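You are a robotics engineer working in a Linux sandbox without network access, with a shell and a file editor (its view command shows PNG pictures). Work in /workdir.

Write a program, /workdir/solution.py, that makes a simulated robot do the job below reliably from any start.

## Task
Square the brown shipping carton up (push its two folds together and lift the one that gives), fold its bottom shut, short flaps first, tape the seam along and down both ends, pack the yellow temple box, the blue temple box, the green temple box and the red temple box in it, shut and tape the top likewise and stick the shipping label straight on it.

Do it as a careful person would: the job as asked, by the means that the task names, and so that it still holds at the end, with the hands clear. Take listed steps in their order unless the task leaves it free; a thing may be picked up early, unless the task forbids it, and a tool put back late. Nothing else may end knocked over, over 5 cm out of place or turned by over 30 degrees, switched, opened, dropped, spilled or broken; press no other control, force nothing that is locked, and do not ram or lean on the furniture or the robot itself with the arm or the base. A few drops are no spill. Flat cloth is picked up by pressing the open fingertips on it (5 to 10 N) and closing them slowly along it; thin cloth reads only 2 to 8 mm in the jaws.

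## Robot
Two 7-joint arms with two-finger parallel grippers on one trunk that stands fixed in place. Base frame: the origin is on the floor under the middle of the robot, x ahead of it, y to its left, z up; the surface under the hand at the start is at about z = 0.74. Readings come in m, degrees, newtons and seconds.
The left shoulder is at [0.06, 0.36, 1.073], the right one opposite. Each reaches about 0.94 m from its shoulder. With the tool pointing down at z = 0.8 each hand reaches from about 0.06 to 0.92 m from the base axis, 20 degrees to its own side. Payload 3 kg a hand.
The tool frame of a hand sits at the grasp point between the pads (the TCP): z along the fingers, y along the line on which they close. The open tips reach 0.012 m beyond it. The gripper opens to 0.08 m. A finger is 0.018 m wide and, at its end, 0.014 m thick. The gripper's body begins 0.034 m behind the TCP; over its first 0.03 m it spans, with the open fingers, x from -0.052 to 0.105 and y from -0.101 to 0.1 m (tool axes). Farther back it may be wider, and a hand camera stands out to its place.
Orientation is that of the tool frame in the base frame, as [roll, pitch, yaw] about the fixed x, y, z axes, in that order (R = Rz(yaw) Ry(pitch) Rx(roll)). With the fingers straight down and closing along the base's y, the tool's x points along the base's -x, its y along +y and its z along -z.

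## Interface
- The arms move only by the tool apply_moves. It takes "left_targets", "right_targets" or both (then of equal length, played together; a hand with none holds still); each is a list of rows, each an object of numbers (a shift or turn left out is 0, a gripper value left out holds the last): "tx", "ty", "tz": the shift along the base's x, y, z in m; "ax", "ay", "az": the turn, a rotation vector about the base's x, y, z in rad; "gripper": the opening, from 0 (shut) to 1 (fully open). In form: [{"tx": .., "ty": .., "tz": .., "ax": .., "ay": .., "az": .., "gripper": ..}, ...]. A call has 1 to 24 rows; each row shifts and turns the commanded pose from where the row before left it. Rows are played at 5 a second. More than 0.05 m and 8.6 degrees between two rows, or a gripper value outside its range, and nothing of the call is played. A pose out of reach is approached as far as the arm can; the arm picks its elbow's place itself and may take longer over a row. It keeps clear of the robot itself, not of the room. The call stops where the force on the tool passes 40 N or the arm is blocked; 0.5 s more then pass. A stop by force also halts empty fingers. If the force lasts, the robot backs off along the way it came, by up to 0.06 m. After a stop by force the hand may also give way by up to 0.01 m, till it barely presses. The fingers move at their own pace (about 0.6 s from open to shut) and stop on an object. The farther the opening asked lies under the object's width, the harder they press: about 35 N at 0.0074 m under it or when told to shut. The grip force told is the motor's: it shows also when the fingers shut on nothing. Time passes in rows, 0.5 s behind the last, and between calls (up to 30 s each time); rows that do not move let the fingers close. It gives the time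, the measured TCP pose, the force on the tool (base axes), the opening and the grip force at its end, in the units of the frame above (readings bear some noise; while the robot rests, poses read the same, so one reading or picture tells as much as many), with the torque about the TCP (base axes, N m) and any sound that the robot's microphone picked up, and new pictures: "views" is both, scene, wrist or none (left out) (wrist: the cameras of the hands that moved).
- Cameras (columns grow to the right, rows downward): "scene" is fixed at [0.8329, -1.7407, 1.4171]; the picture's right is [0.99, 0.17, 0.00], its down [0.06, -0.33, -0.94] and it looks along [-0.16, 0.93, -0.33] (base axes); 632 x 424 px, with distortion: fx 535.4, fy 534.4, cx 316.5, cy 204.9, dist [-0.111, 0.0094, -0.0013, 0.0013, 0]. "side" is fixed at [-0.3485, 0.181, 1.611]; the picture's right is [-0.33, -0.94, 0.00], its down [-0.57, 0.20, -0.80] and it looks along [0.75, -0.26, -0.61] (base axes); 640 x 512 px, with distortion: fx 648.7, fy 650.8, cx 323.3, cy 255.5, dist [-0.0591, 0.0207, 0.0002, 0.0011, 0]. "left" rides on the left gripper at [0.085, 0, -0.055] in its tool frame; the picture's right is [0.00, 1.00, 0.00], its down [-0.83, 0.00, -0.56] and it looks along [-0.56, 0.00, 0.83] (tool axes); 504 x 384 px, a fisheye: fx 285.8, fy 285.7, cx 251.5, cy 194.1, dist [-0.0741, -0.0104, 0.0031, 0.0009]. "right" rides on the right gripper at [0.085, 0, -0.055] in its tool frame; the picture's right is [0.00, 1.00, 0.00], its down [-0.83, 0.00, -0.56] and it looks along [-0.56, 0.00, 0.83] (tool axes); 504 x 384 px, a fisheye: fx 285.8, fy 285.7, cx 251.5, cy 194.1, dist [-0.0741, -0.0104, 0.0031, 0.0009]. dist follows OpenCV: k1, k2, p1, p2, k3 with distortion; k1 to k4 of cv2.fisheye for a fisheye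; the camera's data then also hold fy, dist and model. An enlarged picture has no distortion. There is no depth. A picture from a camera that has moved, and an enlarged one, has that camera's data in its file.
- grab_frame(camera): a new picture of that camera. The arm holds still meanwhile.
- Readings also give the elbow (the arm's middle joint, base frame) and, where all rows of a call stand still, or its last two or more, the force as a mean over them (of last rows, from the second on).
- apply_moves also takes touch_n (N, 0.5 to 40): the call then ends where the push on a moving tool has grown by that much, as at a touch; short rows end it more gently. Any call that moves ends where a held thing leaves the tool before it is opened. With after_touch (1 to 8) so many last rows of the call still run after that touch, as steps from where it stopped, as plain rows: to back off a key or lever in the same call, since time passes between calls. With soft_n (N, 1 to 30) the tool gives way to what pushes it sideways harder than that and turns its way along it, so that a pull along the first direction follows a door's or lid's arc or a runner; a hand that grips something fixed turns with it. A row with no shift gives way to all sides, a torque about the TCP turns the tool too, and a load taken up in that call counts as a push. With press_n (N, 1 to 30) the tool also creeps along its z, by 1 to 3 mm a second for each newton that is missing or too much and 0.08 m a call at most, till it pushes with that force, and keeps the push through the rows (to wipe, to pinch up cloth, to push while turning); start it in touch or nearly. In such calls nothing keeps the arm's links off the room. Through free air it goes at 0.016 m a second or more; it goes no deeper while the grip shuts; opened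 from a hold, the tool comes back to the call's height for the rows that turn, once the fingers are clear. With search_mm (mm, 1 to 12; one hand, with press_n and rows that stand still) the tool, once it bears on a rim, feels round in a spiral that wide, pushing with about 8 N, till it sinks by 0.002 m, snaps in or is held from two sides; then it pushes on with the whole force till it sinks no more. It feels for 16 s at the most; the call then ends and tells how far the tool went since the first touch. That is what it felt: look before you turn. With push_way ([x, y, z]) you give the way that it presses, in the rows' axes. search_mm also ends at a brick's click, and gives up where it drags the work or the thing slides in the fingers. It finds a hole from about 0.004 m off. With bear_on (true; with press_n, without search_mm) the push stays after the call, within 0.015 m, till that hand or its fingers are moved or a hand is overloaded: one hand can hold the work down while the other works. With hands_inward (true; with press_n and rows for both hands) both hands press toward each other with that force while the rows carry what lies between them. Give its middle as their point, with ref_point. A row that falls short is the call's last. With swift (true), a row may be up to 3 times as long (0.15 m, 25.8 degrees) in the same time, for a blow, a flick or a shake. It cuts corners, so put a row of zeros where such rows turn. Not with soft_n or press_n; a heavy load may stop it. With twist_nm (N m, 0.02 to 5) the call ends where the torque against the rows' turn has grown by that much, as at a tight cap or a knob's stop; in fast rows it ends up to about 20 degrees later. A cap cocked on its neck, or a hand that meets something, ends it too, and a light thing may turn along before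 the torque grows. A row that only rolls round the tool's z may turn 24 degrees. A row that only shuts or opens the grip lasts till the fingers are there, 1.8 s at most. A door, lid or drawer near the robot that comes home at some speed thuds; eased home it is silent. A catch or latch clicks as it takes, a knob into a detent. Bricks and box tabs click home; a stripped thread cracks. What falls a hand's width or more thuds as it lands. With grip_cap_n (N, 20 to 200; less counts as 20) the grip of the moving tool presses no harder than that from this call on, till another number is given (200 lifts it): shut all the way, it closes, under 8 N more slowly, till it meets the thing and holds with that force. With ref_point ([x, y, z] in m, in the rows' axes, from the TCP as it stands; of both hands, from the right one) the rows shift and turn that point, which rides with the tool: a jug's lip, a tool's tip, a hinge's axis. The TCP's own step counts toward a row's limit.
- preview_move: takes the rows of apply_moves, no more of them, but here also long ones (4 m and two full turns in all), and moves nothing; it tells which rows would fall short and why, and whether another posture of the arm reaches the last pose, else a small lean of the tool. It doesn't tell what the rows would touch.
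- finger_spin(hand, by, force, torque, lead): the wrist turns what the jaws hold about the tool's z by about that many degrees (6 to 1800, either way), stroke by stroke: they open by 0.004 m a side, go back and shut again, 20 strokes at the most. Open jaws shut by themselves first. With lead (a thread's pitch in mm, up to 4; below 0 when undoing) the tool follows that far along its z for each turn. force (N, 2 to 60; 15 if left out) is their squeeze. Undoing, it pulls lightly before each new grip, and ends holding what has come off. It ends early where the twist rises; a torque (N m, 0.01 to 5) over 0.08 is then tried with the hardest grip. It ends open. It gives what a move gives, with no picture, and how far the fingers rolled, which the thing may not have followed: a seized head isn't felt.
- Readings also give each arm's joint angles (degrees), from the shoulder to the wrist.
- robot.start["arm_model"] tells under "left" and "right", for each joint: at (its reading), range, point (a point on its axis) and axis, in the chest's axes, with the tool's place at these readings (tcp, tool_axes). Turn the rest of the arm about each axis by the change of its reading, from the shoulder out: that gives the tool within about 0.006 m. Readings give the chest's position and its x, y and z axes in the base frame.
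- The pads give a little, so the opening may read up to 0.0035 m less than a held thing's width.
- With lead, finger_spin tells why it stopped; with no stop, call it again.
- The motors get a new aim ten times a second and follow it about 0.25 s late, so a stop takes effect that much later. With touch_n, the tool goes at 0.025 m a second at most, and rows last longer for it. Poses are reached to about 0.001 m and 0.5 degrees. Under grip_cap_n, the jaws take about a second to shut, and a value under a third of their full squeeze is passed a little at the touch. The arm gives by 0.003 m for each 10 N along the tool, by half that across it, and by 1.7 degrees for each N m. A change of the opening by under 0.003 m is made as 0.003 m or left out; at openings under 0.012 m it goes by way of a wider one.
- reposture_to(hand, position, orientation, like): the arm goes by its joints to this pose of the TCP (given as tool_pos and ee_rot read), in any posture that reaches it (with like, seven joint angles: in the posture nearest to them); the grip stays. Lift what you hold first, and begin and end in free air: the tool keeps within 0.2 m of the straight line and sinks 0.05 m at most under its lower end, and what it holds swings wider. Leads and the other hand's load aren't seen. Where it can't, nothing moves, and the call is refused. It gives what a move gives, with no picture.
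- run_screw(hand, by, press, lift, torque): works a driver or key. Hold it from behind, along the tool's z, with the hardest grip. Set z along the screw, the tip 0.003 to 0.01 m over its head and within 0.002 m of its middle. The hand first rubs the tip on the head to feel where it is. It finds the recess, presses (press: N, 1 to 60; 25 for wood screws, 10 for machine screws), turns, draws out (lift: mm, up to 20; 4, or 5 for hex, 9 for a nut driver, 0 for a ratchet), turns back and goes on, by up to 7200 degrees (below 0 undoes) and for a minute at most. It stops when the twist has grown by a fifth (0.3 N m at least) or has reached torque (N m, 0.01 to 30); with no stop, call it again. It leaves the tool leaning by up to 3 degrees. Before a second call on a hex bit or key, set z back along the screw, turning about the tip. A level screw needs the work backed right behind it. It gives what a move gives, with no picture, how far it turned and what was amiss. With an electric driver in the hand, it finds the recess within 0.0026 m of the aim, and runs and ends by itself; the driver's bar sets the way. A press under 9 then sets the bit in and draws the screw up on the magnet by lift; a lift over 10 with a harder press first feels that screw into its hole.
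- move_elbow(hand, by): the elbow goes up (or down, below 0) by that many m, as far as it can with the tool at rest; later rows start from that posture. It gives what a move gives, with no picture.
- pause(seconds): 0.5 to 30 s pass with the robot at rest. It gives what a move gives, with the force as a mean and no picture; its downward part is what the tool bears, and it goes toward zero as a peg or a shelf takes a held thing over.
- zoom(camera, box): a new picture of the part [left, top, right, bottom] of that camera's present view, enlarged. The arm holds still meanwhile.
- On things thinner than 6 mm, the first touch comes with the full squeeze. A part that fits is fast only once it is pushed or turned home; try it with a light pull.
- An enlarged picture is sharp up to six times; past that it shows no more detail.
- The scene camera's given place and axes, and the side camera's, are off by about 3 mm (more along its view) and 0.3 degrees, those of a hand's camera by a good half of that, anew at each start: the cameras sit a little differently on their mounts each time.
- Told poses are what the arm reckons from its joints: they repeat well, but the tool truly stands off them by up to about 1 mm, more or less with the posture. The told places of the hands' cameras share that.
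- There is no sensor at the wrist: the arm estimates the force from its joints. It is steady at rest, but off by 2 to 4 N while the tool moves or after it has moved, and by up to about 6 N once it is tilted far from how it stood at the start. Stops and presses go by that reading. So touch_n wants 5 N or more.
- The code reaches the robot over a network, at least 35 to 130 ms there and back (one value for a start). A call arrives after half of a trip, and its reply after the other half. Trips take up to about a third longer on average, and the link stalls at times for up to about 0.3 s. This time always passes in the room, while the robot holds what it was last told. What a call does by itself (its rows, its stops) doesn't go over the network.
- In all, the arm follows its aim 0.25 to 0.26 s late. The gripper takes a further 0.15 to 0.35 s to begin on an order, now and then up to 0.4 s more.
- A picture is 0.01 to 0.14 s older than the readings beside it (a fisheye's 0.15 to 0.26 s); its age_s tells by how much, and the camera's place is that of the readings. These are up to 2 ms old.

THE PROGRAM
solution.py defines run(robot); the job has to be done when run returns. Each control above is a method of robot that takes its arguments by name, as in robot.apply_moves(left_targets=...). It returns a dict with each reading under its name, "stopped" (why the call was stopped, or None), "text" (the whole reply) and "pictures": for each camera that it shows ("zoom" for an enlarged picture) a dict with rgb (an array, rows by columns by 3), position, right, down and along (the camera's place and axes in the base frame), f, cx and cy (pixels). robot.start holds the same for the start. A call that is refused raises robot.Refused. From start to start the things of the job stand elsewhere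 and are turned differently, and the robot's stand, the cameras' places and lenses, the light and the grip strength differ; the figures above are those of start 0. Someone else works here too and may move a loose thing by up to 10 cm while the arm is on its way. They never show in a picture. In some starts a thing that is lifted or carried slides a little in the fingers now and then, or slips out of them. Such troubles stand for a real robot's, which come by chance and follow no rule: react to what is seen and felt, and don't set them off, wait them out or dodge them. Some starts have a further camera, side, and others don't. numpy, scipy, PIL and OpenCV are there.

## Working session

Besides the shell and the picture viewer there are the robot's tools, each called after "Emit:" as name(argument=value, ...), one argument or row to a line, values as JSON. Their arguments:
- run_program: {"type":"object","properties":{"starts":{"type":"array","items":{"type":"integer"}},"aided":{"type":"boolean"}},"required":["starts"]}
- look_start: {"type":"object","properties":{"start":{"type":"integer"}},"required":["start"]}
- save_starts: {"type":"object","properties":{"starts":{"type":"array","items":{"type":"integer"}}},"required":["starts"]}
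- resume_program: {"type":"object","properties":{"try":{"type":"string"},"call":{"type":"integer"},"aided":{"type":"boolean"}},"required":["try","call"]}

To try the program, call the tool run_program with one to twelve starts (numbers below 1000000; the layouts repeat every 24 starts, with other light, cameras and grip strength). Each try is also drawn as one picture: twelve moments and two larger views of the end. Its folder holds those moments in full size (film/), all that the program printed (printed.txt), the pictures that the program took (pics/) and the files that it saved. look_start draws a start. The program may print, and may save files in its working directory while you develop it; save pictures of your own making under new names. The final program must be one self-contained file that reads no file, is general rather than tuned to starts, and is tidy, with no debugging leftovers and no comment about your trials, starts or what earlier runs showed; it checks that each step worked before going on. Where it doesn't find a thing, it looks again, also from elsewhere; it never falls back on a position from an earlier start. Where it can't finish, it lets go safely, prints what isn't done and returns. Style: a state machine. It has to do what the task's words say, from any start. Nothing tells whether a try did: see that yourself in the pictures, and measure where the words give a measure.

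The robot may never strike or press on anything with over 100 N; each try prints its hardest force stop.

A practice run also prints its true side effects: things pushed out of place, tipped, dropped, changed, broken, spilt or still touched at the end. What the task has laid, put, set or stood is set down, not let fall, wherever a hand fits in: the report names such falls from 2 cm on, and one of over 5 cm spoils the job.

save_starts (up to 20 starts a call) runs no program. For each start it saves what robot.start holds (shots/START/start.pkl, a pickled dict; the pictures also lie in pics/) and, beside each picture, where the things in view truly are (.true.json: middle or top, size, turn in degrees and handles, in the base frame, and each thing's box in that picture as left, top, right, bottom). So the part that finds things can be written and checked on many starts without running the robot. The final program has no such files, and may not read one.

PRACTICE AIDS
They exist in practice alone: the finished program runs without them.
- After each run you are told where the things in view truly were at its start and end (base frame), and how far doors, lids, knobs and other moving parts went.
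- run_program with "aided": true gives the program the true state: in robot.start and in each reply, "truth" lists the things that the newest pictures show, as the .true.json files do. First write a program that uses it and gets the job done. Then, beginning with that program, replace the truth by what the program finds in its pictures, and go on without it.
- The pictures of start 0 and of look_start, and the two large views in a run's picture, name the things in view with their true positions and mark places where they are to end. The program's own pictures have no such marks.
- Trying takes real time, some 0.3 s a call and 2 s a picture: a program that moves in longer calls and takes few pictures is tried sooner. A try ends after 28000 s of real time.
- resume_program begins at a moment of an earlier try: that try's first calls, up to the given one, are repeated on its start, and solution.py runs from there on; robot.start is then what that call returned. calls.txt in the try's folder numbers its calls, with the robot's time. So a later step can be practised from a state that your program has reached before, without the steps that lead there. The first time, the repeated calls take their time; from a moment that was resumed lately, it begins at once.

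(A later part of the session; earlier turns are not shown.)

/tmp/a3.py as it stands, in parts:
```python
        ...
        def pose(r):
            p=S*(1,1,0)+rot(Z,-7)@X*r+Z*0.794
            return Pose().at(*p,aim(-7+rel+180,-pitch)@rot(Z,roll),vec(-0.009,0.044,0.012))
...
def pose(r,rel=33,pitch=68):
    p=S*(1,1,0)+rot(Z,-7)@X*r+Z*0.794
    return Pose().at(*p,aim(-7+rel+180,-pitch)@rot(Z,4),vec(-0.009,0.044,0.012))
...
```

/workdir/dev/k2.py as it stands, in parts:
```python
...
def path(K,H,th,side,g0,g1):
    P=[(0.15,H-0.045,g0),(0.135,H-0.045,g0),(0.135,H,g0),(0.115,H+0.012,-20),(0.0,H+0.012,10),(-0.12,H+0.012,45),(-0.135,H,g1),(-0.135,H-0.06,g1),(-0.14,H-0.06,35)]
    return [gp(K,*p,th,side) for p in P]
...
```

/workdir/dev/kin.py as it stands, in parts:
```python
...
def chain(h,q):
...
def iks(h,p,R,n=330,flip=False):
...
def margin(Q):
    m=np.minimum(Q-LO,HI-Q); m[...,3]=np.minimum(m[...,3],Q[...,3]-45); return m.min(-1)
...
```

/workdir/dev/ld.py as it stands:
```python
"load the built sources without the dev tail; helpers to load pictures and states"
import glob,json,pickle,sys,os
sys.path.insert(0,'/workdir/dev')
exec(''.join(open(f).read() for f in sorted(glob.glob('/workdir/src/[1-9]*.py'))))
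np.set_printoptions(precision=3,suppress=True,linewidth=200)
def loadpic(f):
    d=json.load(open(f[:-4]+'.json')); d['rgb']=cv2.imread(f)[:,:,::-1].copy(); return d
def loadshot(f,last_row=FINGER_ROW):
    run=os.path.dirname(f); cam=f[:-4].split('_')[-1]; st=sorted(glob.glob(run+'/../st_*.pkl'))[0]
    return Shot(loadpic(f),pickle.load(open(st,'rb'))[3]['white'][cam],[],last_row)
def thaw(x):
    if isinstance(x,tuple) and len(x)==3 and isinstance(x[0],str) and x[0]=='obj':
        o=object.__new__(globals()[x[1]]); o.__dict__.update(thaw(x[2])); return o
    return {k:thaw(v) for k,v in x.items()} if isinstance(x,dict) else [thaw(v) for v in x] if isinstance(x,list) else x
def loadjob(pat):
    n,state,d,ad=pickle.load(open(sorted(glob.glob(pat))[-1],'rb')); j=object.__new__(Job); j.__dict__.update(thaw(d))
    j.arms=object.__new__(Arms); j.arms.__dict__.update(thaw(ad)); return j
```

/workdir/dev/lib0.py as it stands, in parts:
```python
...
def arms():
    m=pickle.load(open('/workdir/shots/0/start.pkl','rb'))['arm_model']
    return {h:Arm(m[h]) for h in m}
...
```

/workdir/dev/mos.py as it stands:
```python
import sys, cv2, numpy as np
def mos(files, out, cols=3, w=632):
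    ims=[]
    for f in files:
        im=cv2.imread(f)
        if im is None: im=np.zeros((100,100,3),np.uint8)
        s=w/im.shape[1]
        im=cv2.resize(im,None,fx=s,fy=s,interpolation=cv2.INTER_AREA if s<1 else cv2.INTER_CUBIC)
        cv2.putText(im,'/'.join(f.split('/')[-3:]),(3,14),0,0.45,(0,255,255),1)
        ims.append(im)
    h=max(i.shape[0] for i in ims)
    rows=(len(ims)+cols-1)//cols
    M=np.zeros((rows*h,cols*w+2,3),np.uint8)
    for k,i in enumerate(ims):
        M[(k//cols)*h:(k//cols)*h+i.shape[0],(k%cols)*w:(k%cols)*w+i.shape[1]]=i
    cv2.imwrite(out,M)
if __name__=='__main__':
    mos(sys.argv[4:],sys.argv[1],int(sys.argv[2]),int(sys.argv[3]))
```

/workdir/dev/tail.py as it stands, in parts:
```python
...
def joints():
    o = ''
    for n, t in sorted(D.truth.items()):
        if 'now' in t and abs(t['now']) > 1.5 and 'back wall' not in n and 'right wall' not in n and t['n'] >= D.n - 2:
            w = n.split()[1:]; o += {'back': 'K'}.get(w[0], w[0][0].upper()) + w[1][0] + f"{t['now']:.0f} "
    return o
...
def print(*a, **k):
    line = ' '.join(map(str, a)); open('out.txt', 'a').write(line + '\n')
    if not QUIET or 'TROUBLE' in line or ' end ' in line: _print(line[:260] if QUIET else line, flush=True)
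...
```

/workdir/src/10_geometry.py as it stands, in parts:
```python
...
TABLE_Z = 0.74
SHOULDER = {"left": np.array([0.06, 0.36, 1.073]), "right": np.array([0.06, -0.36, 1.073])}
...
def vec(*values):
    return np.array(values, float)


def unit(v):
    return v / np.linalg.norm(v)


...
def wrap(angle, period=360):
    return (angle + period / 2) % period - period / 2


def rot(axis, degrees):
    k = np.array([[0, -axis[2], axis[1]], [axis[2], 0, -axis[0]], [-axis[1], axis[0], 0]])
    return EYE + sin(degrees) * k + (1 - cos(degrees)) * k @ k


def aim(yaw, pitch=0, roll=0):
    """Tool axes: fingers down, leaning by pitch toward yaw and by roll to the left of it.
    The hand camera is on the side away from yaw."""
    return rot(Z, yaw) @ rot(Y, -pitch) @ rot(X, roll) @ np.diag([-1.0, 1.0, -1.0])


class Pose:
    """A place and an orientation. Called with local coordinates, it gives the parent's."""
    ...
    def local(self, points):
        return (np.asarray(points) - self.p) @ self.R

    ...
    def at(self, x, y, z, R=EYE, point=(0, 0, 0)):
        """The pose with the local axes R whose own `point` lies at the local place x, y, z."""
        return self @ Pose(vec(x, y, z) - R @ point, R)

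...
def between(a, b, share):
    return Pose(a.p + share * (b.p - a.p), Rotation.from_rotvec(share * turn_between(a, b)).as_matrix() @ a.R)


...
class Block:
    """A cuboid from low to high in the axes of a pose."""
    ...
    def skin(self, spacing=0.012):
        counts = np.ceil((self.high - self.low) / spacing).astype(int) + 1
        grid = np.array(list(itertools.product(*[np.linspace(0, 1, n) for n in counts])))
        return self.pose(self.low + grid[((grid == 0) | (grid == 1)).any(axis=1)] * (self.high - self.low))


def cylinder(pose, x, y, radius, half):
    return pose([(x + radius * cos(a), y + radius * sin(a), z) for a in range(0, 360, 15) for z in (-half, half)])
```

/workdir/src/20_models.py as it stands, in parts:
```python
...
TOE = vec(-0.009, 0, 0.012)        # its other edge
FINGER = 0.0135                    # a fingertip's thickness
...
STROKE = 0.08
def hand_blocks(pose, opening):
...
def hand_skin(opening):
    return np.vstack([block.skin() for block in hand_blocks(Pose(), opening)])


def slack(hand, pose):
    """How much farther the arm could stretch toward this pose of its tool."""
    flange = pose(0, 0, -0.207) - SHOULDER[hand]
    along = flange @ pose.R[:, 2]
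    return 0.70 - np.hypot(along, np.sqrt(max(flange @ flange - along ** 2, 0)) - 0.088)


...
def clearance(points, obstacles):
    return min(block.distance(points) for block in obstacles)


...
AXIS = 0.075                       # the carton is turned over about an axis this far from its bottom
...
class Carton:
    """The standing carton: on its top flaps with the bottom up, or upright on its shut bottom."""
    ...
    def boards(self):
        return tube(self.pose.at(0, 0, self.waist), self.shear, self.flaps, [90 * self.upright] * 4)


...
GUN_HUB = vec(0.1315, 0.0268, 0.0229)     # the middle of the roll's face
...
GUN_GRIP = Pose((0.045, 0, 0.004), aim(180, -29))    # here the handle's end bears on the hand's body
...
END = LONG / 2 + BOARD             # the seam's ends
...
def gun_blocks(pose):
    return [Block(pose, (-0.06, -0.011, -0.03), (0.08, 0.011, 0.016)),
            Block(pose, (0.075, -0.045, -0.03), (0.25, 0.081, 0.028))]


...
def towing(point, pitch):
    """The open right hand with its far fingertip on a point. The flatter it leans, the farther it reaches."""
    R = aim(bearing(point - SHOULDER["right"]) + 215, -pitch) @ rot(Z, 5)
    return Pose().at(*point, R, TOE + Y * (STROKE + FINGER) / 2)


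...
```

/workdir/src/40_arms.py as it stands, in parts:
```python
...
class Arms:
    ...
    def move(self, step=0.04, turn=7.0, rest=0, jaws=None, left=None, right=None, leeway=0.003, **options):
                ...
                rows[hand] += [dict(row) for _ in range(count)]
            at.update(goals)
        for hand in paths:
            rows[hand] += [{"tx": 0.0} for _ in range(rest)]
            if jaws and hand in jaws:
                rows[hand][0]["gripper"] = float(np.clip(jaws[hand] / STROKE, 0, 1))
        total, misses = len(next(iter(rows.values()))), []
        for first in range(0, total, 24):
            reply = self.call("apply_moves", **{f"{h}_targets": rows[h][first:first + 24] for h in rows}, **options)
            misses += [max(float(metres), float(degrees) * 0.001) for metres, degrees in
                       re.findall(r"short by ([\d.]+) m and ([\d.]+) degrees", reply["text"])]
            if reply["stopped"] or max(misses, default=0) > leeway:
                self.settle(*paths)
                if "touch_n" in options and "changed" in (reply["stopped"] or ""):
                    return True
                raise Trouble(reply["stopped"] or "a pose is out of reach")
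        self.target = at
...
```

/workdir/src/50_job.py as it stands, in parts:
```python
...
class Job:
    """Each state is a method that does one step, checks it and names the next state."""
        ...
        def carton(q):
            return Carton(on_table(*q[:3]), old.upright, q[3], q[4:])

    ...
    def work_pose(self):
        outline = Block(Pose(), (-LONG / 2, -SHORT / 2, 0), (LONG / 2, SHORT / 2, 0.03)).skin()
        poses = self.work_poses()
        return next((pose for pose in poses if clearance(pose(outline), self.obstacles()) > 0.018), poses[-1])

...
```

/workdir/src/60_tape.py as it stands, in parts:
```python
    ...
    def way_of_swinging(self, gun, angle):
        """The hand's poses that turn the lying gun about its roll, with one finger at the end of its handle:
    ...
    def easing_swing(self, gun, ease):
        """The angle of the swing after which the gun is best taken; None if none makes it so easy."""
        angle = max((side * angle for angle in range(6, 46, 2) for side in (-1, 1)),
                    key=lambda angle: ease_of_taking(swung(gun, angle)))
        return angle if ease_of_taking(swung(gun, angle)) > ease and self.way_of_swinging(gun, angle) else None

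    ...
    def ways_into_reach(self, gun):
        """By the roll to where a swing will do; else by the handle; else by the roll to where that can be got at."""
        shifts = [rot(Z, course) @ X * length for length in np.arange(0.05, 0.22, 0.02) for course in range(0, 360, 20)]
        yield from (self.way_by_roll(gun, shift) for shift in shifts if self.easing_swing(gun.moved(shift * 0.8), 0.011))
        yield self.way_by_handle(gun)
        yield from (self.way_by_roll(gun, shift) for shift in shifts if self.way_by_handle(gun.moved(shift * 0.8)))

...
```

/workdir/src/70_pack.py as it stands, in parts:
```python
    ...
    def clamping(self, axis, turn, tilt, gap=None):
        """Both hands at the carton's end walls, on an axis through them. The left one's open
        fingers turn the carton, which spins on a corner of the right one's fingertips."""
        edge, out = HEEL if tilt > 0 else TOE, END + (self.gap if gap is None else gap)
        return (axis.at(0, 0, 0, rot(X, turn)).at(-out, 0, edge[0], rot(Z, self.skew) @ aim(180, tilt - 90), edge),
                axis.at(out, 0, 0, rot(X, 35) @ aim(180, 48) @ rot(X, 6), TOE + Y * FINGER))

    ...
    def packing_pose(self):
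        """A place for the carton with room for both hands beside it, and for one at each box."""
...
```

View /tmp/m.png

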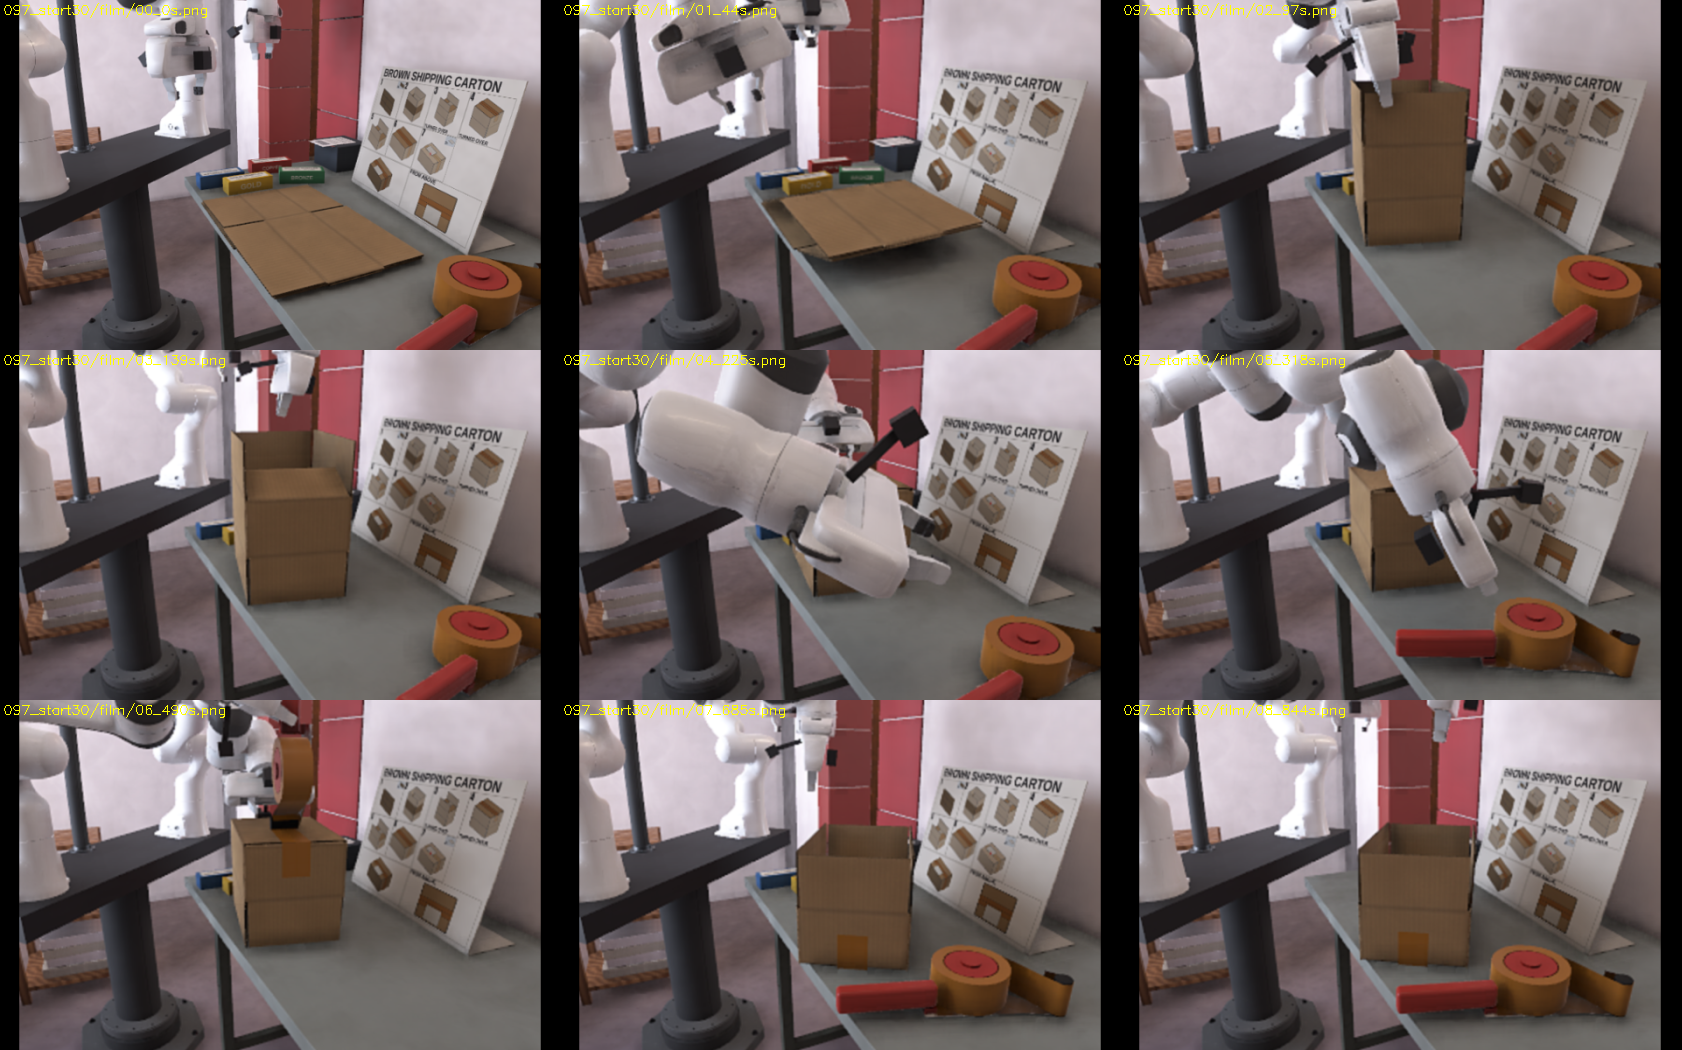

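```bash
cd /workdir; cat > /tmp/b6.py <<'EOF'
import sys; sys.path.insert(0,'/workdir/dev')
from ins import *
T=Pose((0,0,.74),rot(Z,-45))
seen=set()
for f in sorted(glob.glob('runs/0[89]*/st_*_bring_back.pkl'))[::-1]:
    s=int(f.split('start')[1].split('/')[0]); j=loadjob(f)
    if not j.carton.upright or s%24 in seen: continue
    seen.add(s%24)
    first,last=j.carton.pose.at(0,0,AXIS),j.work_pose().at(0,0,AXIS); j.gap=-0.005
    cl=[clearance(j.clamping(between(first,last,t),180,-44,g)[1](hand_skin(0)),gun_blocks(j.gun)) for t,g in ((0,0.045),(0,0.012),(0,-0.005),(0.3,-0.005),(0.6,-0.005),(1,-0.005),(1,0.025))]
    h=j.clamping(first,180,-44)[1](hand_skin(0))
    print(s%24,np.round(cl,3),'low',round(h[:,2].min()-TABLE_Z,3),'carton',T.local(j.carton.pose.p)[:2],round(j.carton.pose.yaw+45),'gun end',T.local(j.gun(-0.06,0,0))[:2])
EOF
python3 /tmp/b6.py; grep -E "^(43[3-9]|44[0-9]|450) " runs/097_start30/log.txt | cut -c1-230 | sed 's/apply_moves//; s/l\[[^r]*r\[/r[/'
```

```text
6 [ 0.015 -0.001 -0.008  0.004  0.046  0.095  0.078] low 0.019 carton [0.757 0.285] -34 gun end [0.955 0.141]
11 [0.047 0.025 0.02  0.011 0.021 0.046 0.016] low 0.019 carton [0.688 0.259] -29 gun end [0.928 0.199]
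7 [0.03  0.015 0.013 0.02  0.027 0.052 0.022] low 0.019 carton [0.667 0.288] -33 gun end [0.918 0.196]
22 [0.037 0.017 0.013 0.013 0.023 0.05  0.02 ] low 0.019 carton [0.678 0.284] -33 gun end [0.919 0.198]
20 [ 0.016 -0.003 -0.003  0.012  0.033  0.074  0.045] low 0.019 carton [0.712 0.261] -31 gun end [0.942 0.151]
18 [0.041 0.02  0.015 0.013 0.024 0.053 0.023] low 0.019 carton [0.684 0.287] -34 gun end [0.921 0.199]
16 [0.042 0.028 0.023 0.021 0.028 0.05  0.02 ] low 0.019 carton [0.668 0.284] -35 gun end [0.918 0.198]
15 [ 0.008 -0.009 -0.003  0.007  0.021  0.049  0.019] low 0.019 carton [0.678 0.31 ] -30 gun end [0.915 0.195]
12 [ 0.013 -0.003  0.001  0.01   0.022  0.049  0.019] low 0.019 carton [0.677 0.31 ] -32 gun end [0.915 0.195]
10 [0.037 0.027 0.027 0.027 0.031 0.051 0.021] low 0.019 carton [0.657 0.288] -35 gun end [0.918 0.199]
8 [0.033 0.011 0.008 0.02  0.04  0.083 0.053] low 0.019 carton [0.716 0.247] -34 gun end [0.953 0.152]
1 [0.037 0.015 0.01  0.022 0.045 0.092 0.063] low 0.019 carton [0.726 0.19 ] -34 gun end [0.96  0.097]
433 grab_frame t=None     | Kb90 Lw89 Rb90  cart[-1 -1] 0.3
434  t=898.6 r[788 -562 1075] F[-2 -1 -1] w0.0 q[-23 43 9 56 3 81 -87]    | Kb90 Lw89 Rb90  cart[-3 -2] 0.7
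435 reposture_to t=900.9 r[779 -514 994] F[-5 -2 -2] w0.0 q[-59 54 50 81 26 62 -150]    | Kb90 Fb90 Lw89 Rb90  cart[-3 -2] 0.7
436 reposture_to t=903.6 l[705 -154 996] F[1 -2 1] w79.5 q[29 43 9 78 48 34 -79]    | Fb90 Lb90 Lw89 Rb90  cart[-3 -2] 0.7
437  t=905.8 r[774 -481 825] F[-3 -2 3] w0.0 q[-54 68 46 82 24 50 -160]    | Fb90 Lb90 Lw89 Rb90  cart[-3 -2] 0.7
438  t=907.1 r[771 -470 825] F[-4 -3 4] w0.0 q[-54 67 47 85 24 48 -160]    | Kb90 Fb90 Lb90 Lw89 Rb90  cart[-3 -2] 0.7
439  t=907.9 r[771 -469 824] F[-3 -4 4] w0.0 q[-54 67 47 85 24 48 -160]    | Kb90 Fb90 Lb90 Lw89 Rb90  cart[-3 -2] 0.7
440  t=908.7 r[771 -469 824] F[-3 -7 4] w0.0 q[-54 67 47 85 24 48 -160]    | Kb90 Fb90 Lb90 Lw89 Rb90  cart[-2 -1] 0.7
441  t=909.4 r[771 -469 824] F[-2 -8 4] w0.0 q[-54 67 47 85 24 48 -160]    | Kb90 Fb90 Lb90 Lw89 Rb90  cart[-2 -1] -0.3
442  t=910.2 r[771 -469 824] F[0 -10 3] w0.0 q[-54 67 47 85 24 48 -160]    | Kb90 Fb90 Lb90 Lw89 Rb90  cart[-2 -1] -0.3
443  t=911.0 r[771 -470 824] F[2 -11 2] w0.0 q[-55 67 47 85 24 48 -160]    | Kb90 Fb90 Lb90 Lw89 Rb90  cart[-0 -0] -0.3
444  t=911.9 r[771 -470 824] F[0 -13 2] w0.0 q[-54 67 47 85 24 48 -160]    | Kb90 Fb90 Lb90 Lw89 Rb90  cart[-0 -0] -0.3
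445  t=915.1 r[697 -345 825] F[9 -15 0] w0.0 q[-54 61 50 100 20 51 -165]    | Kb90 Fb90 Lb90 Lw89 Rb90  cart[-154 71] 19.7
446  t=915.9 r[697 -345 825] F[8 -16 1] w0.0 q[-54 61 50 100 20 51 -165]    | Kb90 Fb90 Lb90 Lw89 Rb90  cart[-155 71] 19.7
447  t=917.6 r[707 -357 827] F[-5 -1 2] w0.0 q[-53 62 49 96 19 55 -165]    | Kb90 Fb90 Lb90 Lw89 Rb90  cart[-156 71] 19.7
448  t=919.2 r[720 -378 993] F[-4 -2 -1] w0.0 q[-59 50 57 94 22 66 -155]    | Kb90 Fb90 Lb90 Lw89 Rb90  cart[-156 71] 19.7
449  t=923.1 r[548 -277 1156] F[-2 -0 2] w0.0 q[-69 -40 62 121 39 79 -55]    | Kb90 Fb90 Lb90 Lw89 Rb90  cart[0 -1] -0.2
450 grab_frame t=None     | Kb90 Lb90 Lw89 Rb90  cart[0 -1] -0.2Traceback (most recent call last):
  File "/tmp/b6.py", line 10, in <module>
    cl=[clearance(j.clamping(between(first,last,t),180,-44,g)[1](hand_skin(0)),gun_blocks(j.gun)) for t,g in ((0,0.045),(0,0.012),(0,-0.005),(0.3,-0.005),(0.6,-0.005),(1,-0.005),(1,0.025))]
                  ~~~~~~~~~~^^^^^^^^^^^^^^^^^^^^^^^^^^^^^^^^^
  File "<string>", line 1516, in clamping
AttributeError: 'Job' object has no attribute 'skew'
```

```bash
cd /workdir; cat > /tmp/b6.py <<'EOF'
import sys; sys.path.insert(0,'/workdir/dev')
from ins import *
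import kin
T=Pose((0,0,.74),rot(Z,-45))
seen=set()
def gun_pts(g):
    pts=[Block(g,(-0.06,-0.011,-0.016),(0.08,0.011,0.016)).skin(0.005)]
    pts+=[cylinder(g,0.13,0.027,0.0535,h) for h in (0.008,0.016,0.024)]
    return np.vstack(pts)
for f in sorted(glob.glob('runs/0[89]*/st_*_bring_back.pkl'))[::-1]:
    s=int(f.split('start')[1].split('/')[0]); j=loadjob(f)
    if not j.carton.upright or s%24 in seen: continue
    seen.add(s%24); o=''
    for roll,h in ((35,AXIS),(35,0.088),(25,AXIS),(25,0.088),(15,AXIS)):
        first,last=j.carton.pose.at(0,0,h),j.work_pose().at(0,0,h)
        H=lambda ax,g: ax.at(END+g,0,0,rot(X,roll)@aim(180,48)@rot(X,6),TOE+Y*FINGER)
        hs=[H(between(first,last,t),g) for t,g in ((0,0.03),(0,0.012),(0,-0.005),(0.3,-0.005),(0.6,-0.005),(1,-0.005),(1,0.025))]
        cl=min(clearance(gun_pts(j.gun),hand_blocks(p,0)) for p in hs)
        Q=kin.iks('right',hs[1].p,hs[1].R); Q=Q[(Q[:,1]>0)&(Q[:,6]<-100)]
        o+=f" | {roll},{h}: {cl*1000:.0f} low{(hs[0](hand_skin(0))[:,2].min()-TABLE_Z)*1000:.0f} sl{slack('right',hs[0])*1000:.0f} m{kin.margin(Q).max():.0f}"
    print(s%24,o)
EOF
python3 /tmp/b6.py
```

```text
6  | 35,0.075: -8 low19 sl54 m36 | 35,0.088: -1 low32 sl56 m37 | 25,0.075: -10 low26 sl40 m32 | 25,0.088: -3 low39 sl43 m33 | 15,0.075: -12 low25 sl24 m26
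11  | 35,0.075: 10 low19 sl100 m40 | 35,0.088: 18 low32 sl102 m41 | 25,0.075: 13 low26 sl87 m46 | 25,0.088: 16 low39 sl89 m47 | 15,0.075: 16 low25 sl71 m43
7  | 35,0.075: 13 low19 sl128 m41 | 35,0.088: 20 low32 sl131 m42 | 25,0.075: 17 low26 sl115 m48 | 25,0.088: 19 low39 sl118 m49 | 15,0.075: 20 low25 sl98 m49
22  | 35,0.075: 13 low19 sl120 m41 | 35,0.088: 20 low32 sl123 m42 | 25,0.075: 13 low26 sl107 m47 | 25,0.088: 19 low39 sl109 m48 | 15,0.075: 17 low25 sl90 m47
20  | 35,0.075: -6 low19 sl87 m40 | 35,0.088: 0 low32 sl89 m41 | 25,0.075: -7 low26 sl74 m43 | 25,0.088: 1 low39 sl76 m44 | 15,0.075: -6 low25 sl58 m39
18  | 35,0.075: 13 low19 sl120 m41 | 35,0.088: 21 low32 sl123 m42 | 25,0.075: 13 low26 sl106 m47 | 25,0.088: 19 low39 sl109 m49 | 15,0.075: 18 low25 sl90 m47
16  | 35,0.075: 20 low19 sl137 m41 | 35,0.088: 25 low32 sl140 m42 | 25,0.075: 20 low26 sl124 m48 | 25,0.088: 24 low39 sl126 m49 | 15,0.075: 20 low25 sl107 m51
15  | 35,0.075: -7 low19 sl91 m40 | 35,0.088: -0 low32 sl94 m41 | 25,0.075: -9 low26 sl78 m43 | 25,0.088: -2 low39 sl80 m44 | 15,0.075: -10 low25 sl61 m39
12  | 35,0.075: -5 low19 sl104 m40 | 35,0.088: 1 low32 sl107 m42 | 25,0.075: -5 low26 sl90 m46 | 25,0.088: 2 low39 sl93 m47 | 15,0.075: -4 low25 sl73 m43
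10  | 35,0.075: 21 low19 sl144 m41 | 35,0.088: 25 low32 sl147 m42 | 25,0.075: 20 low26 sl131 m48 | 25,0.088: 25 low39 sl133 m49 | 15,0.075: 20 low25 sl114 m53
8  | 35,0.075: 8 low19 sl101 m40 | 35,0.088: 17 low32 sl104 m41 | 25,0.075: 12 low26 sl88 m46 | 25,0.088: 15 low39 sl91 m47 | 15,0.075: 19 low25 sl72 m43
1  | 35,0.075: 10 low19 sl110 m40 | 35,0.088: 19 low32 sl113 m41 | 25,0.075: 15 low26 sl98 m46 | 25,0.088: 17 low39 sl100 m48 | 15,0.075: 21 low25 sl82 m46
23  | 35,0.075: 19 low19 sl135 m41 | 35,0.088: 26 low32 sl138 m42 | 25,0.075: 21 low26 sl122 m48 | 25,0.088: 25 low39 sl124 m49 | 15,0.075: 25 low25 sl105 m51
19  | 35,0.075: 13 low19 sl126 m41 | 35,0.088: 20 low32 sl129 m42 | 25,0.075: 14 low26 sl113 m48 | 25,0.088: 19 low39 sl115 m49 | 15,0.075: 18 low25 sl96 m48
13  | 35,0.075: 3 low19 sl137 m41 | 35,0.088: 13 low32 sl140 m42 | 25,0.075: 5 low26 sl125 m47 | 25,0.088: 10 low39 sl127 m49 | 15,0.075: 12 low25 sl109 m53
9  | 35,0.075: 12 low19 sl135 m41 | 35,0.088: 20 low32 sl138 m42 | 25,0.075: 17 low26 sl122 m48 | 25,0.088: 19 low39 sl125 m49 | 15,0.075: 20 low25 sl106 m51
5  | 35,0.075: 19 low19 sl118 m41 | 35,0.088: 25 low32 sl121 m42 | 25,0.075: 24 low26 sl105 m47 | 25,0.088: 25 low39 sl107 m48 | 15,0.075: 28 low25 sl88 m47
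4  | 35,0.075: 10 low19 sl137 m41 | 35,0.088: 19 low32 sl139 m42 | 25,0.075: 15 low26 sl123 m48 | 25,0.088: 17 low39 sl126 m49 | 15,0.075: 21 low25 sl107 m51
3  | 35,0.075: 23 low19 sl160 m40 | 35,0.088: 27 low32 sl163 m42 | 25,0.075: 23 low26 sl147 m48 | 25,0.088: 27 low39 sl149 m49 | 15,0.075: 23 low25 sl130 m54
2  | 35,0.075: 19 low19 sl137 m41 | 35,0.088: 25 low32 sl140 m42 | 25,0.075: 21 low26 sl124 m48 | 25,0.088: 24 low39 sl126 m49 | 15,0.075: 22 low25 sl107 m51
0  | 35,0.075: 31 low19 sl160 m41 | 35,0.088: 35 low32 sl163 m42 | 25,0.075: 36 low26 sl147 m48 | 25,0.088: 37 low39 sl150 m49 | 15,0.075: 39 low25 sl131 m54
17  | 35,0.075: 108 low19 sl154 m40 | 35,0.088: 109 low32 sl157 m42 | 25,0.075: 113 low26 sl141 m48 | 25,0.088: 113 low39 sl144 m49 | 15,0.075: 114 low25 sl124 m54
```

```bash
cd /workdir; cat > /tmp/b7.py <<'EOF'
import sys; sys.path.insert(0,'/workdir/dev')
from ins import *
T=Pose((0,0,.74),rot(Z,-45))
seen=set()
def gun_pts(g):
    pts=[Block(g,(-0.06,-0.011,-0.016),(0.08,0.011,0.016)).skin(0.005)]
    pts+=[cylinder(g,0.13,0.027,0.0535,h) for h in (0.008,0.016,0.024)]
    return np.vstack(pts)
for f in sorted(glob.glob('runs/0[89]*/st_*_bring_back.pkl'))[::-1]:
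    s=int(f.split('start')[1].split('/')[0]); j=loadjob(f); d=os.path.dirname(f)
    if not j.carton.upright or s%24 in seen or not glob.glob(d+'/st_*_turn_over.pkl'): continue
    seen.add(s%24); o=''; j.skew=0
    for slope,h in ((0,AXIS),(3,AXIS+0.006),(5,AXIS+0.006)):
        first,last=j.carton.pose.at(0,0,h,rot(Y,-slope)),j.work_pose().at(0,0,h,rot(Y,-slope))
        hs=[j.clamping(between(first,last,t),180,-44,g)[1] for t,g in ((0,0.03),(0,0.012),(0,-0.005),(0.3,-0.005),(0.6,-0.005),(1,-0.005),(1,0.025))]
        cl=min(clearance(gun_pts(j.gun),hand_blocks(p,0)) for p in hs); L,R=j.clamping(first,180,-44,0)
        sk=hand_skin(0); sk=sk[sk[:,2]<-0.03]; so=hand_skin(STROKE); so=so[so[:,2]<-0.03]
        o+=f" | {slope}: {cl*1000:.0f} fl{clearance(R(sk),j.carton.boards())*1000:.0f} {clearance(L(so),j.carton.boards())*1000:.0f} low{(R(sk)[:,2].min()-TABLE_Z)*1000:.0f} {(L(so)[:,2].min()-TABLE_Z)*1000:.0f}"
    k=loadjob(d+'/st_*_turn_over.pkl'); k.skew=0; k.gap=0; g=k.packing_pose()
    hands=k.clamping(g.at(0,0,AXIS),180,-44,0.015); mid=[b.pose.p for b in k.boxes.values()]
    print(s%24,o,'| plan gun',round(clearance(hands[1](hand_skin(0)),gun_blocks(k.gun))*1000),'box',round(1000*(clearance(mid,Carton(g,True).boards())-0.112)),'yaw',round(g.yaw+45),'drift',np.round(1000*g.local(j.carton.pose.p))[:2],round(j.carton.pose.yaw-g.yaw))
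EOF
python3 /tmp/b7.py
```

```text
6  | 0: -8 fl10 10 low19 39 | 3: 4 fl8 14 low35 32 | 5: 12 fl6 16 low41 23 | plan gun 4 box 12 yaw -34 drift [-10.   4.] -1
11  | 0: 10 fl9 9 low19 39 | 3: 22 fl7 13 low35 32 | 5: 28 fl5 15 low41 23 | plan gun 30 box 18 yaw -29 drift [-8. -1.] -1
7  | 0: 13 fl10 10 low19 39 | 3: 25 fl7 14 low35 32 | 5: 31 fl5 16 low41 23 | plan gun 32 box 12 yaw -34 drift [ 3. 12.] 1
22  | 0: 13 fl10 10 low19 39 | 3: 24 fl8 14 low35 32 | 5: 29 fl6 16 low41 23 | plan gun 29 box 19 yaw -33 drift [-1. 10.] 0
20  | 0: -6 fl10 12 low19 39 | 3: 4 fl8 15 low35 32 | 5: 12 fl7 18 low41 23 | plan gun 25 box 19 yaw -34 drift [-8. 28.] 3
18  | 0: 13 fl10 10 low19 39 | 3: 24 fl7 14 low35 32 | 5: 29 fl5 16 low41 23 | plan gun 30 box 19 yaw -34 drift [ 4. 14.] -1
16  | 0: 20 fl10 11 low19 39 | 3: 30 fl8 15 low35 32 | 5: 36 fl6 17 low41 23 | plan gun 30 box 25 yaw -34 drift [-8.  2.] -1
15  | 0: -7 fl10 10 low19 39 | 3: 4 fl7 13 low35 32 | 5: 13 fl6 16 low41 23 | plan gun 21 box 21 yaw -34 drift [-11.  26.] 4
12  | 0: -5 fl10 9 low19 39 | 3: 7 fl7 13 low35 32 | 5: 13 fl6 16 low41 23 | plan gun 22 box 21 yaw -34 drift [-13.  26.] 2
10  | 0: 21 fl10 11 low19 39 | 3: 30 fl8 15 low35 32 | 5: 39 fl6 17 low41 23 | plan gun 33 box 14 yaw -34 drift [-6.  7.] -1
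8  | 0: 8 fl10 11 low19 39 | 3: 22 fl8 14 low35 32 | 5: 28 fl6 17 low41 23 | plan gun 26 box 15 yaw -34 drift [-10.  12.] 0
1  | 0: 10 fl10 11 low19 39 | 3: 24 fl8 15 low35 32 | 5: 30 fl6 17 low41 23 | plan gun 23 box 25 yaw -34 drift [-10.   2.] 0
23  | 0: 19 fl10 10 low19 39 | 3: 29 fl8 14 low35 32 | 5: 34 fl6 16 low41 23 | plan gun 27 box 22 yaw -34 drift [ 2. 13.] -3
19  | 0: 13 fl10 9 low19 39 | 3: 25 fl7 13 low35 32 | 5: 30 fl5 16 low41 23 | plan gun 27 box 20 yaw -34 drift [-1. 20.] -2
13  | 0: 3 fl10 9 low19 39 | 3: 17 fl7 13 low35 32 | 5: 24 fl5 16 low41 23 | plan gun 28 box 24 yaw -34 drift [ 4. 10.] -3
9  | 0: 12 fl10 10 low19 39 | 3: 25 fl7 14 low35 32 | 5: 31 fl6 17 low41 23 | plan gun 25 box 13 yaw -34 drift [ 9. 20.] -2
5  | 0: 19 fl10 9 low19 39 | 3: 29 fl7 13 low35 32 | 5: 35 fl6 16 low41 23 | plan gun 32 box 11 yaw -33 drift [6. 3.] -2
4  | 0: 10 fl9 9 low19 39 | 3: 24 fl7 13 low35 32 | 5: 30 fl5 15 low41 23 | plan gun 23 box 22 yaw -34 drift [-14.  19.] -2
3  | 0: 23 fl10 11 low19 39 | 3: 32 fl8 15 low35 32 | 5: 40 fl6 17 low41 23 | plan gun 36 box 12 yaw -34 drift [-6.  5.] -3
2  | 0: 19 fl10 10 low19 39 | 3: 28 fl8 14 low35 32 | 5: 34 fl6 17 low41 23 | plan gun 30 box 19 yaw -34 drift [2. 9.] -2
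0  | 0: 31 fl9 8 low19 39 | 3: 38 fl7 12 low35 32 | 5: 45 fl5 15 low41 23 | plan gun 36 box 48 yaw -33 drift [-5. 16.] -2
```

```bash
cd /workdir; cat > /tmp/b8.py <<'EOF'
import sys; sys.path.insert(0,'/workdir/dev')
from ins import *
def wrist(p): return p(0,0,-0.207)+0.088*unit(p.R@(p.local(SHOULDER['right'])*(1,1,0)))
def cl(j,ps): return [round(1000*clearance(np.linspace(wrist(p),SHOULDER['right'],40),j.carton.boards())) for p in ps]
Job.has_room=lambda *a: True
seen=set()
for f in sorted(glob.glob('runs/0[89]*/st_*_tidy_gun.pkl'))[::-1]:
    s=int(f.split('start')[1].split('/')[0]); j=loadjob(f); d=os.path.dirname(f)
    if s%24 in seen or not glob.glob(d+'/st_0*_take_gun.pkl'): continue
    seen.add(s%24); k=loadjob(sorted(glob.glob(d+'/st_0*_take_gun.pkl'))[0])
    a=k.easing_swing(k.gun,0.003); w=a and k.way_of_swinging(k.gun,a)
    b=wrap(j.gun_home.yaw-j.gun.yaw)-4; v=j.way_of_swinging(j.gun,b)
    print(s%24,a,w and cl(k,[w[0],w[-2]]),round(b),cl(j,[v[0],v[-2]]),'grip',cl(k,[j.gun@GUN_GRIP]),end=' ;; ')
j=loadjob('runs/097_start30/st_500_shift_gun.pkl'); a=j.easing_swing(j.gun,0.003); w=j.way_of_swinging(j.gun,a); print('\nfail1',a,cl(j,[w[0],w[-2]]))
j=loadjob('runs/097_start30/st_510_shift_gun.pkl'); a=j.easing_swing(j.gun,0.003); w=j.way_of_swinging(j.gun,a); print('ok2',a,cl(j,[w[0],w[-2]]))
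j=loadjob('runs/097_start30/st_606_recover_labelling.pkl'); print('fail2',cl(j,[j.arms.pose('right')]),j.arms.joints('right'))
j=loadjob('runs/097_start30/st_502_recover_taping.pkl'); print('fail1',cl(j,[j.arms.pose('right')]),j.arms.joints('right'))
j=loadjob('runs/096_start30/st_111_shift_gun.pkl'); a=j.easing_swing(j.gun,0.003); w=j.way_of_swinging(j.gun,a); print('l6 swing',a,cl(j,[w[0],w[-2]]))
j=loadjob('runs/096_start30/st_102_shift_gun.pkl'); w=next(filter(None,j.ways_into_reach(j.gun))); 
for p in (35,45,55,67):
    hub=j.gun(GUN_HUB); rim=hub+0.042*unit((SHOULDER['right']-hub)*(1,1,0)); print('l6 tow',p,cl(j,[towing(rim,p),towing(rim+vec(-0.066,0.024,0),p)]))
EOF
python3 /tmp/b8.py
```

```text
11 -26 [134, 103] 22 [105, 152] grip [62] ;; 7 -30 [178, 140] 24 [127, 180] grip [98] ;; 22 -28 [170, 135] 24 [120, 172] grip [93] ;; 18 -28 [174, 140] 23 [124, 174] grip [96] ;; 16 -28 [171, 137] 24 [124, 177] grip [94] ;; 15 -30 [189, 151] 25 [125, 179] grip [112] ;; 12 -30 [175, 137] 24 [123, 176] grip [96] ;; 10 -28 [177, 143] 23 [126, 177] grip [99] ;; 8 -34 [132, 92] 30 [138, 191] grip [82] ;; 23 -24 [159, 136] 19 [131, 169] grip [88] ;; 19 -28 [172, 139] 23 [126, 177] grip [94] ;; 13 -26 [145, 124] 24 [122, 165] grip [69] ;; 9 -24 [172, 152] 22 [134, 175] grip [99] ;; 5 -26 [157, 128] 21 [121, 165] grip [82] ;; 4 -24 [157, 135] 19 [137, 173] grip [90] ;; 3 -28 [174, 141] 24 [129, 180] grip [96] ;; 2 -28 [182, 149] 24 [129, 181] grip [103] ;; 0 -24 [154, 132] 20 [133, 171] grip [86] ;; 1 -28 [131, 109] 25 [142, 180] grip [70] ;; 
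fail1 26 [104, 178]
ok2 26 [108, 182]
fail2 [108] [29.7, 59.9, -40.0, 101.0, 33.2, 1.8, 24.1]
fail1 [105] [-17.4, 51.2, 7.7, 107.7, 6.8, -18.9, -13.1]
l6 swing -32 [164, 129]
l6 tow 35 [61, 46]
l6 tow 45 [52, 41]
l6 tow 55 [50, 40]
l6 tow 67 [49, 39]
```

```bash
cd /workdir; cat > /tmp/b9.py <<'EOF'
import sys; sys.path.insert(0,'/workdir/dev')
from ins import *
import kin
for f in ('runs/097_start30/st_606_recover_labelling.pkl','runs/097_start30/st_502_recover_taping.pkl'):
    j=loadjob(f); P,R=kin.chain('right',j.arms.joints('right')); P=P[0]
    print(np.round(j.carton.pose.local(P),3), j.arms.pose('right').p, P[-1]); print(clearance(np.linspace(P[3],P[4],30),j.carton.boards()), j.carton.pose.local(j.arms.pose('left').p))
EOF
python3 /tmp/b9.py; grep -E "^(50[0-2]|51[1-4]|60[4-6]) " runs/097_start30/log.txt | cut -c1-200
```

```text
[[-0.18  -0.548  0.333]
 [-0.172 -0.274  0.491]
 [-0.118 -0.244  0.437]
 [-0.055 -0.153  0.407]
 [ 0.139 -0.094  0.18 ]
 [ 0.188 -0.043  0.232]
 [ 0.317 -0.007  0.074]] [ 0.7805 -0.5013  0.8141] [ 0.7805 -0.5019  0.8137]
0.07867995520303056 [-0.2192 -0.0523  0.4166]
[[-0.177 -0.549  0.333]
 [ 0.008 -0.386  0.531]
 [ 0.039 -0.344  0.467]
 [ 0.109 -0.264  0.423]
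 [ 0.164 -0.164  0.141]
 [ 0.222 -0.127  0.197]
 [ 0.308 -0.025  0.039]] [ 0.7597 -0.5021  0.7798] [ 0.7597 -0.5025  0.7787]
0.09490232264066309 [-0.1035  0.0009  0.1217]
500 grab_frame t=None     | Kb90 Kt90 Fb90 Ft90 Lb90 Lt90 Lw89 Rt90  cart[-0 -1] -0.2
501 apply_moves t=1039.8 r[759 -502 844] F[-2 2 1] w0.0 q[-17 42 7 112 8 -14 -13]    | Kb90 Kt90 Fb90 Ft90 Lb90 Lt90 Lw89 Rt90  cart[-0 -1] -0.2
502 apply_moves t=1041.6 r[760 -502 780] F[-1 1 2] w0.0 q[-17 51 8 108 7 -19 -13]  stopped in row 5 (right hand): the arm was blocked (forearm on something outside); the commanded pose is now the meas
511 apply_moves t=1059.8 r[759 -508 843] F[-2 1 1] w0.0 q[-21 42 12 112 15 -14 -23]    | Kb90 Kt90 Fb90 Ft90 Lb90 Lt90 Lw89 Rt90  cart[0 -1] -0.3
512 apply_moves t=1061.3 r[759 -509 773] F[-2 3 2] w0.0 q[-22 53 13 107 13 -19 -23]    | Kb90 Kt90 Fb90 Ft90 Lb90 Lt90 Lw89 Rt90  cart[0 -1] -0.3
513 apply_moves t=1064.2 r[762 -613 772] F[-1 2 3] w0.0 q[-36 57 18 99 3 -12 -26]    | Kb90 Kt90 Fb90 Ft90 Lb90 Lt90 Lw89  cart[0 -1] -0.3
514 apply_moves t=1065.8 r[740 -602 843] F[-3 3 0] w0.0 q[-38 44 20 110 4 -11 -25]    | Kb90 Kt90 Fb90 Ft90 Lb90 Lt90 Lw89 Rt90  cart[0 -1] -0.3
604 grab_frame t=None     | Kb90 Kt90 Fb90 Ft90 Lt90 Lw89 Rb90 Rt90  cart[-1 0] -0.4
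605 apply_moves t=1244.8 r[780 -502 843] F[-2 2 1] w79.9 q[32 57 -42 103 33 4 23]    | Kb90 Kt90 Fb90 Ft90 Lt90 Lw89 Rb90 Rt90  cart[-1 0] -0.4
606 apply_moves t=1246.1 r[780 -501 814] F[-1 1 1] w79.9 q[30 60 -40 101 33 2 24]  stopped in row 4 (right hand): the arm was blocked (forearm on something outside); the commanded pose is now the meas
```

```bash
cd /workdir/runs/092_start179; sed -n '412,446p' calls.txt | tr '\n' ';' | sed 's/ s apply_moves//g'; cd /workdir; python3 dev/mos.py /tmp/m.png 3 504 runs/092_start179/pics/{414_left,432_left,444_left,415_right,433_right,445_right}.png
```

```text
412 837.3;413 837.4 s grab_frame;414 841.1 s reposture_to;415 841.2 s grab_frame;416 843.8;417 845.5;418 847.8;419 847.9 s grab_frame;420 851.0 s reposture_to;421 853.3 s reposture_to;422 855.1 s reposture_to;423 858.1 s reposture_to;424 860.7;425 861.8;426 861.9 s grab_frame;427 864.5;428 865.5;429 866.5;430 867.4;431 868.8;432 869.5;433 870.9;434 872.5;435 877.0;436 877.8;437 880.2;438 882.4;439 883.1;440 885.3;441 886.1;442 888.2;443 889.4 s move_elbow;444 890.5 s move_elbow;445 891.6 s move_elbow;446 892.4;
```

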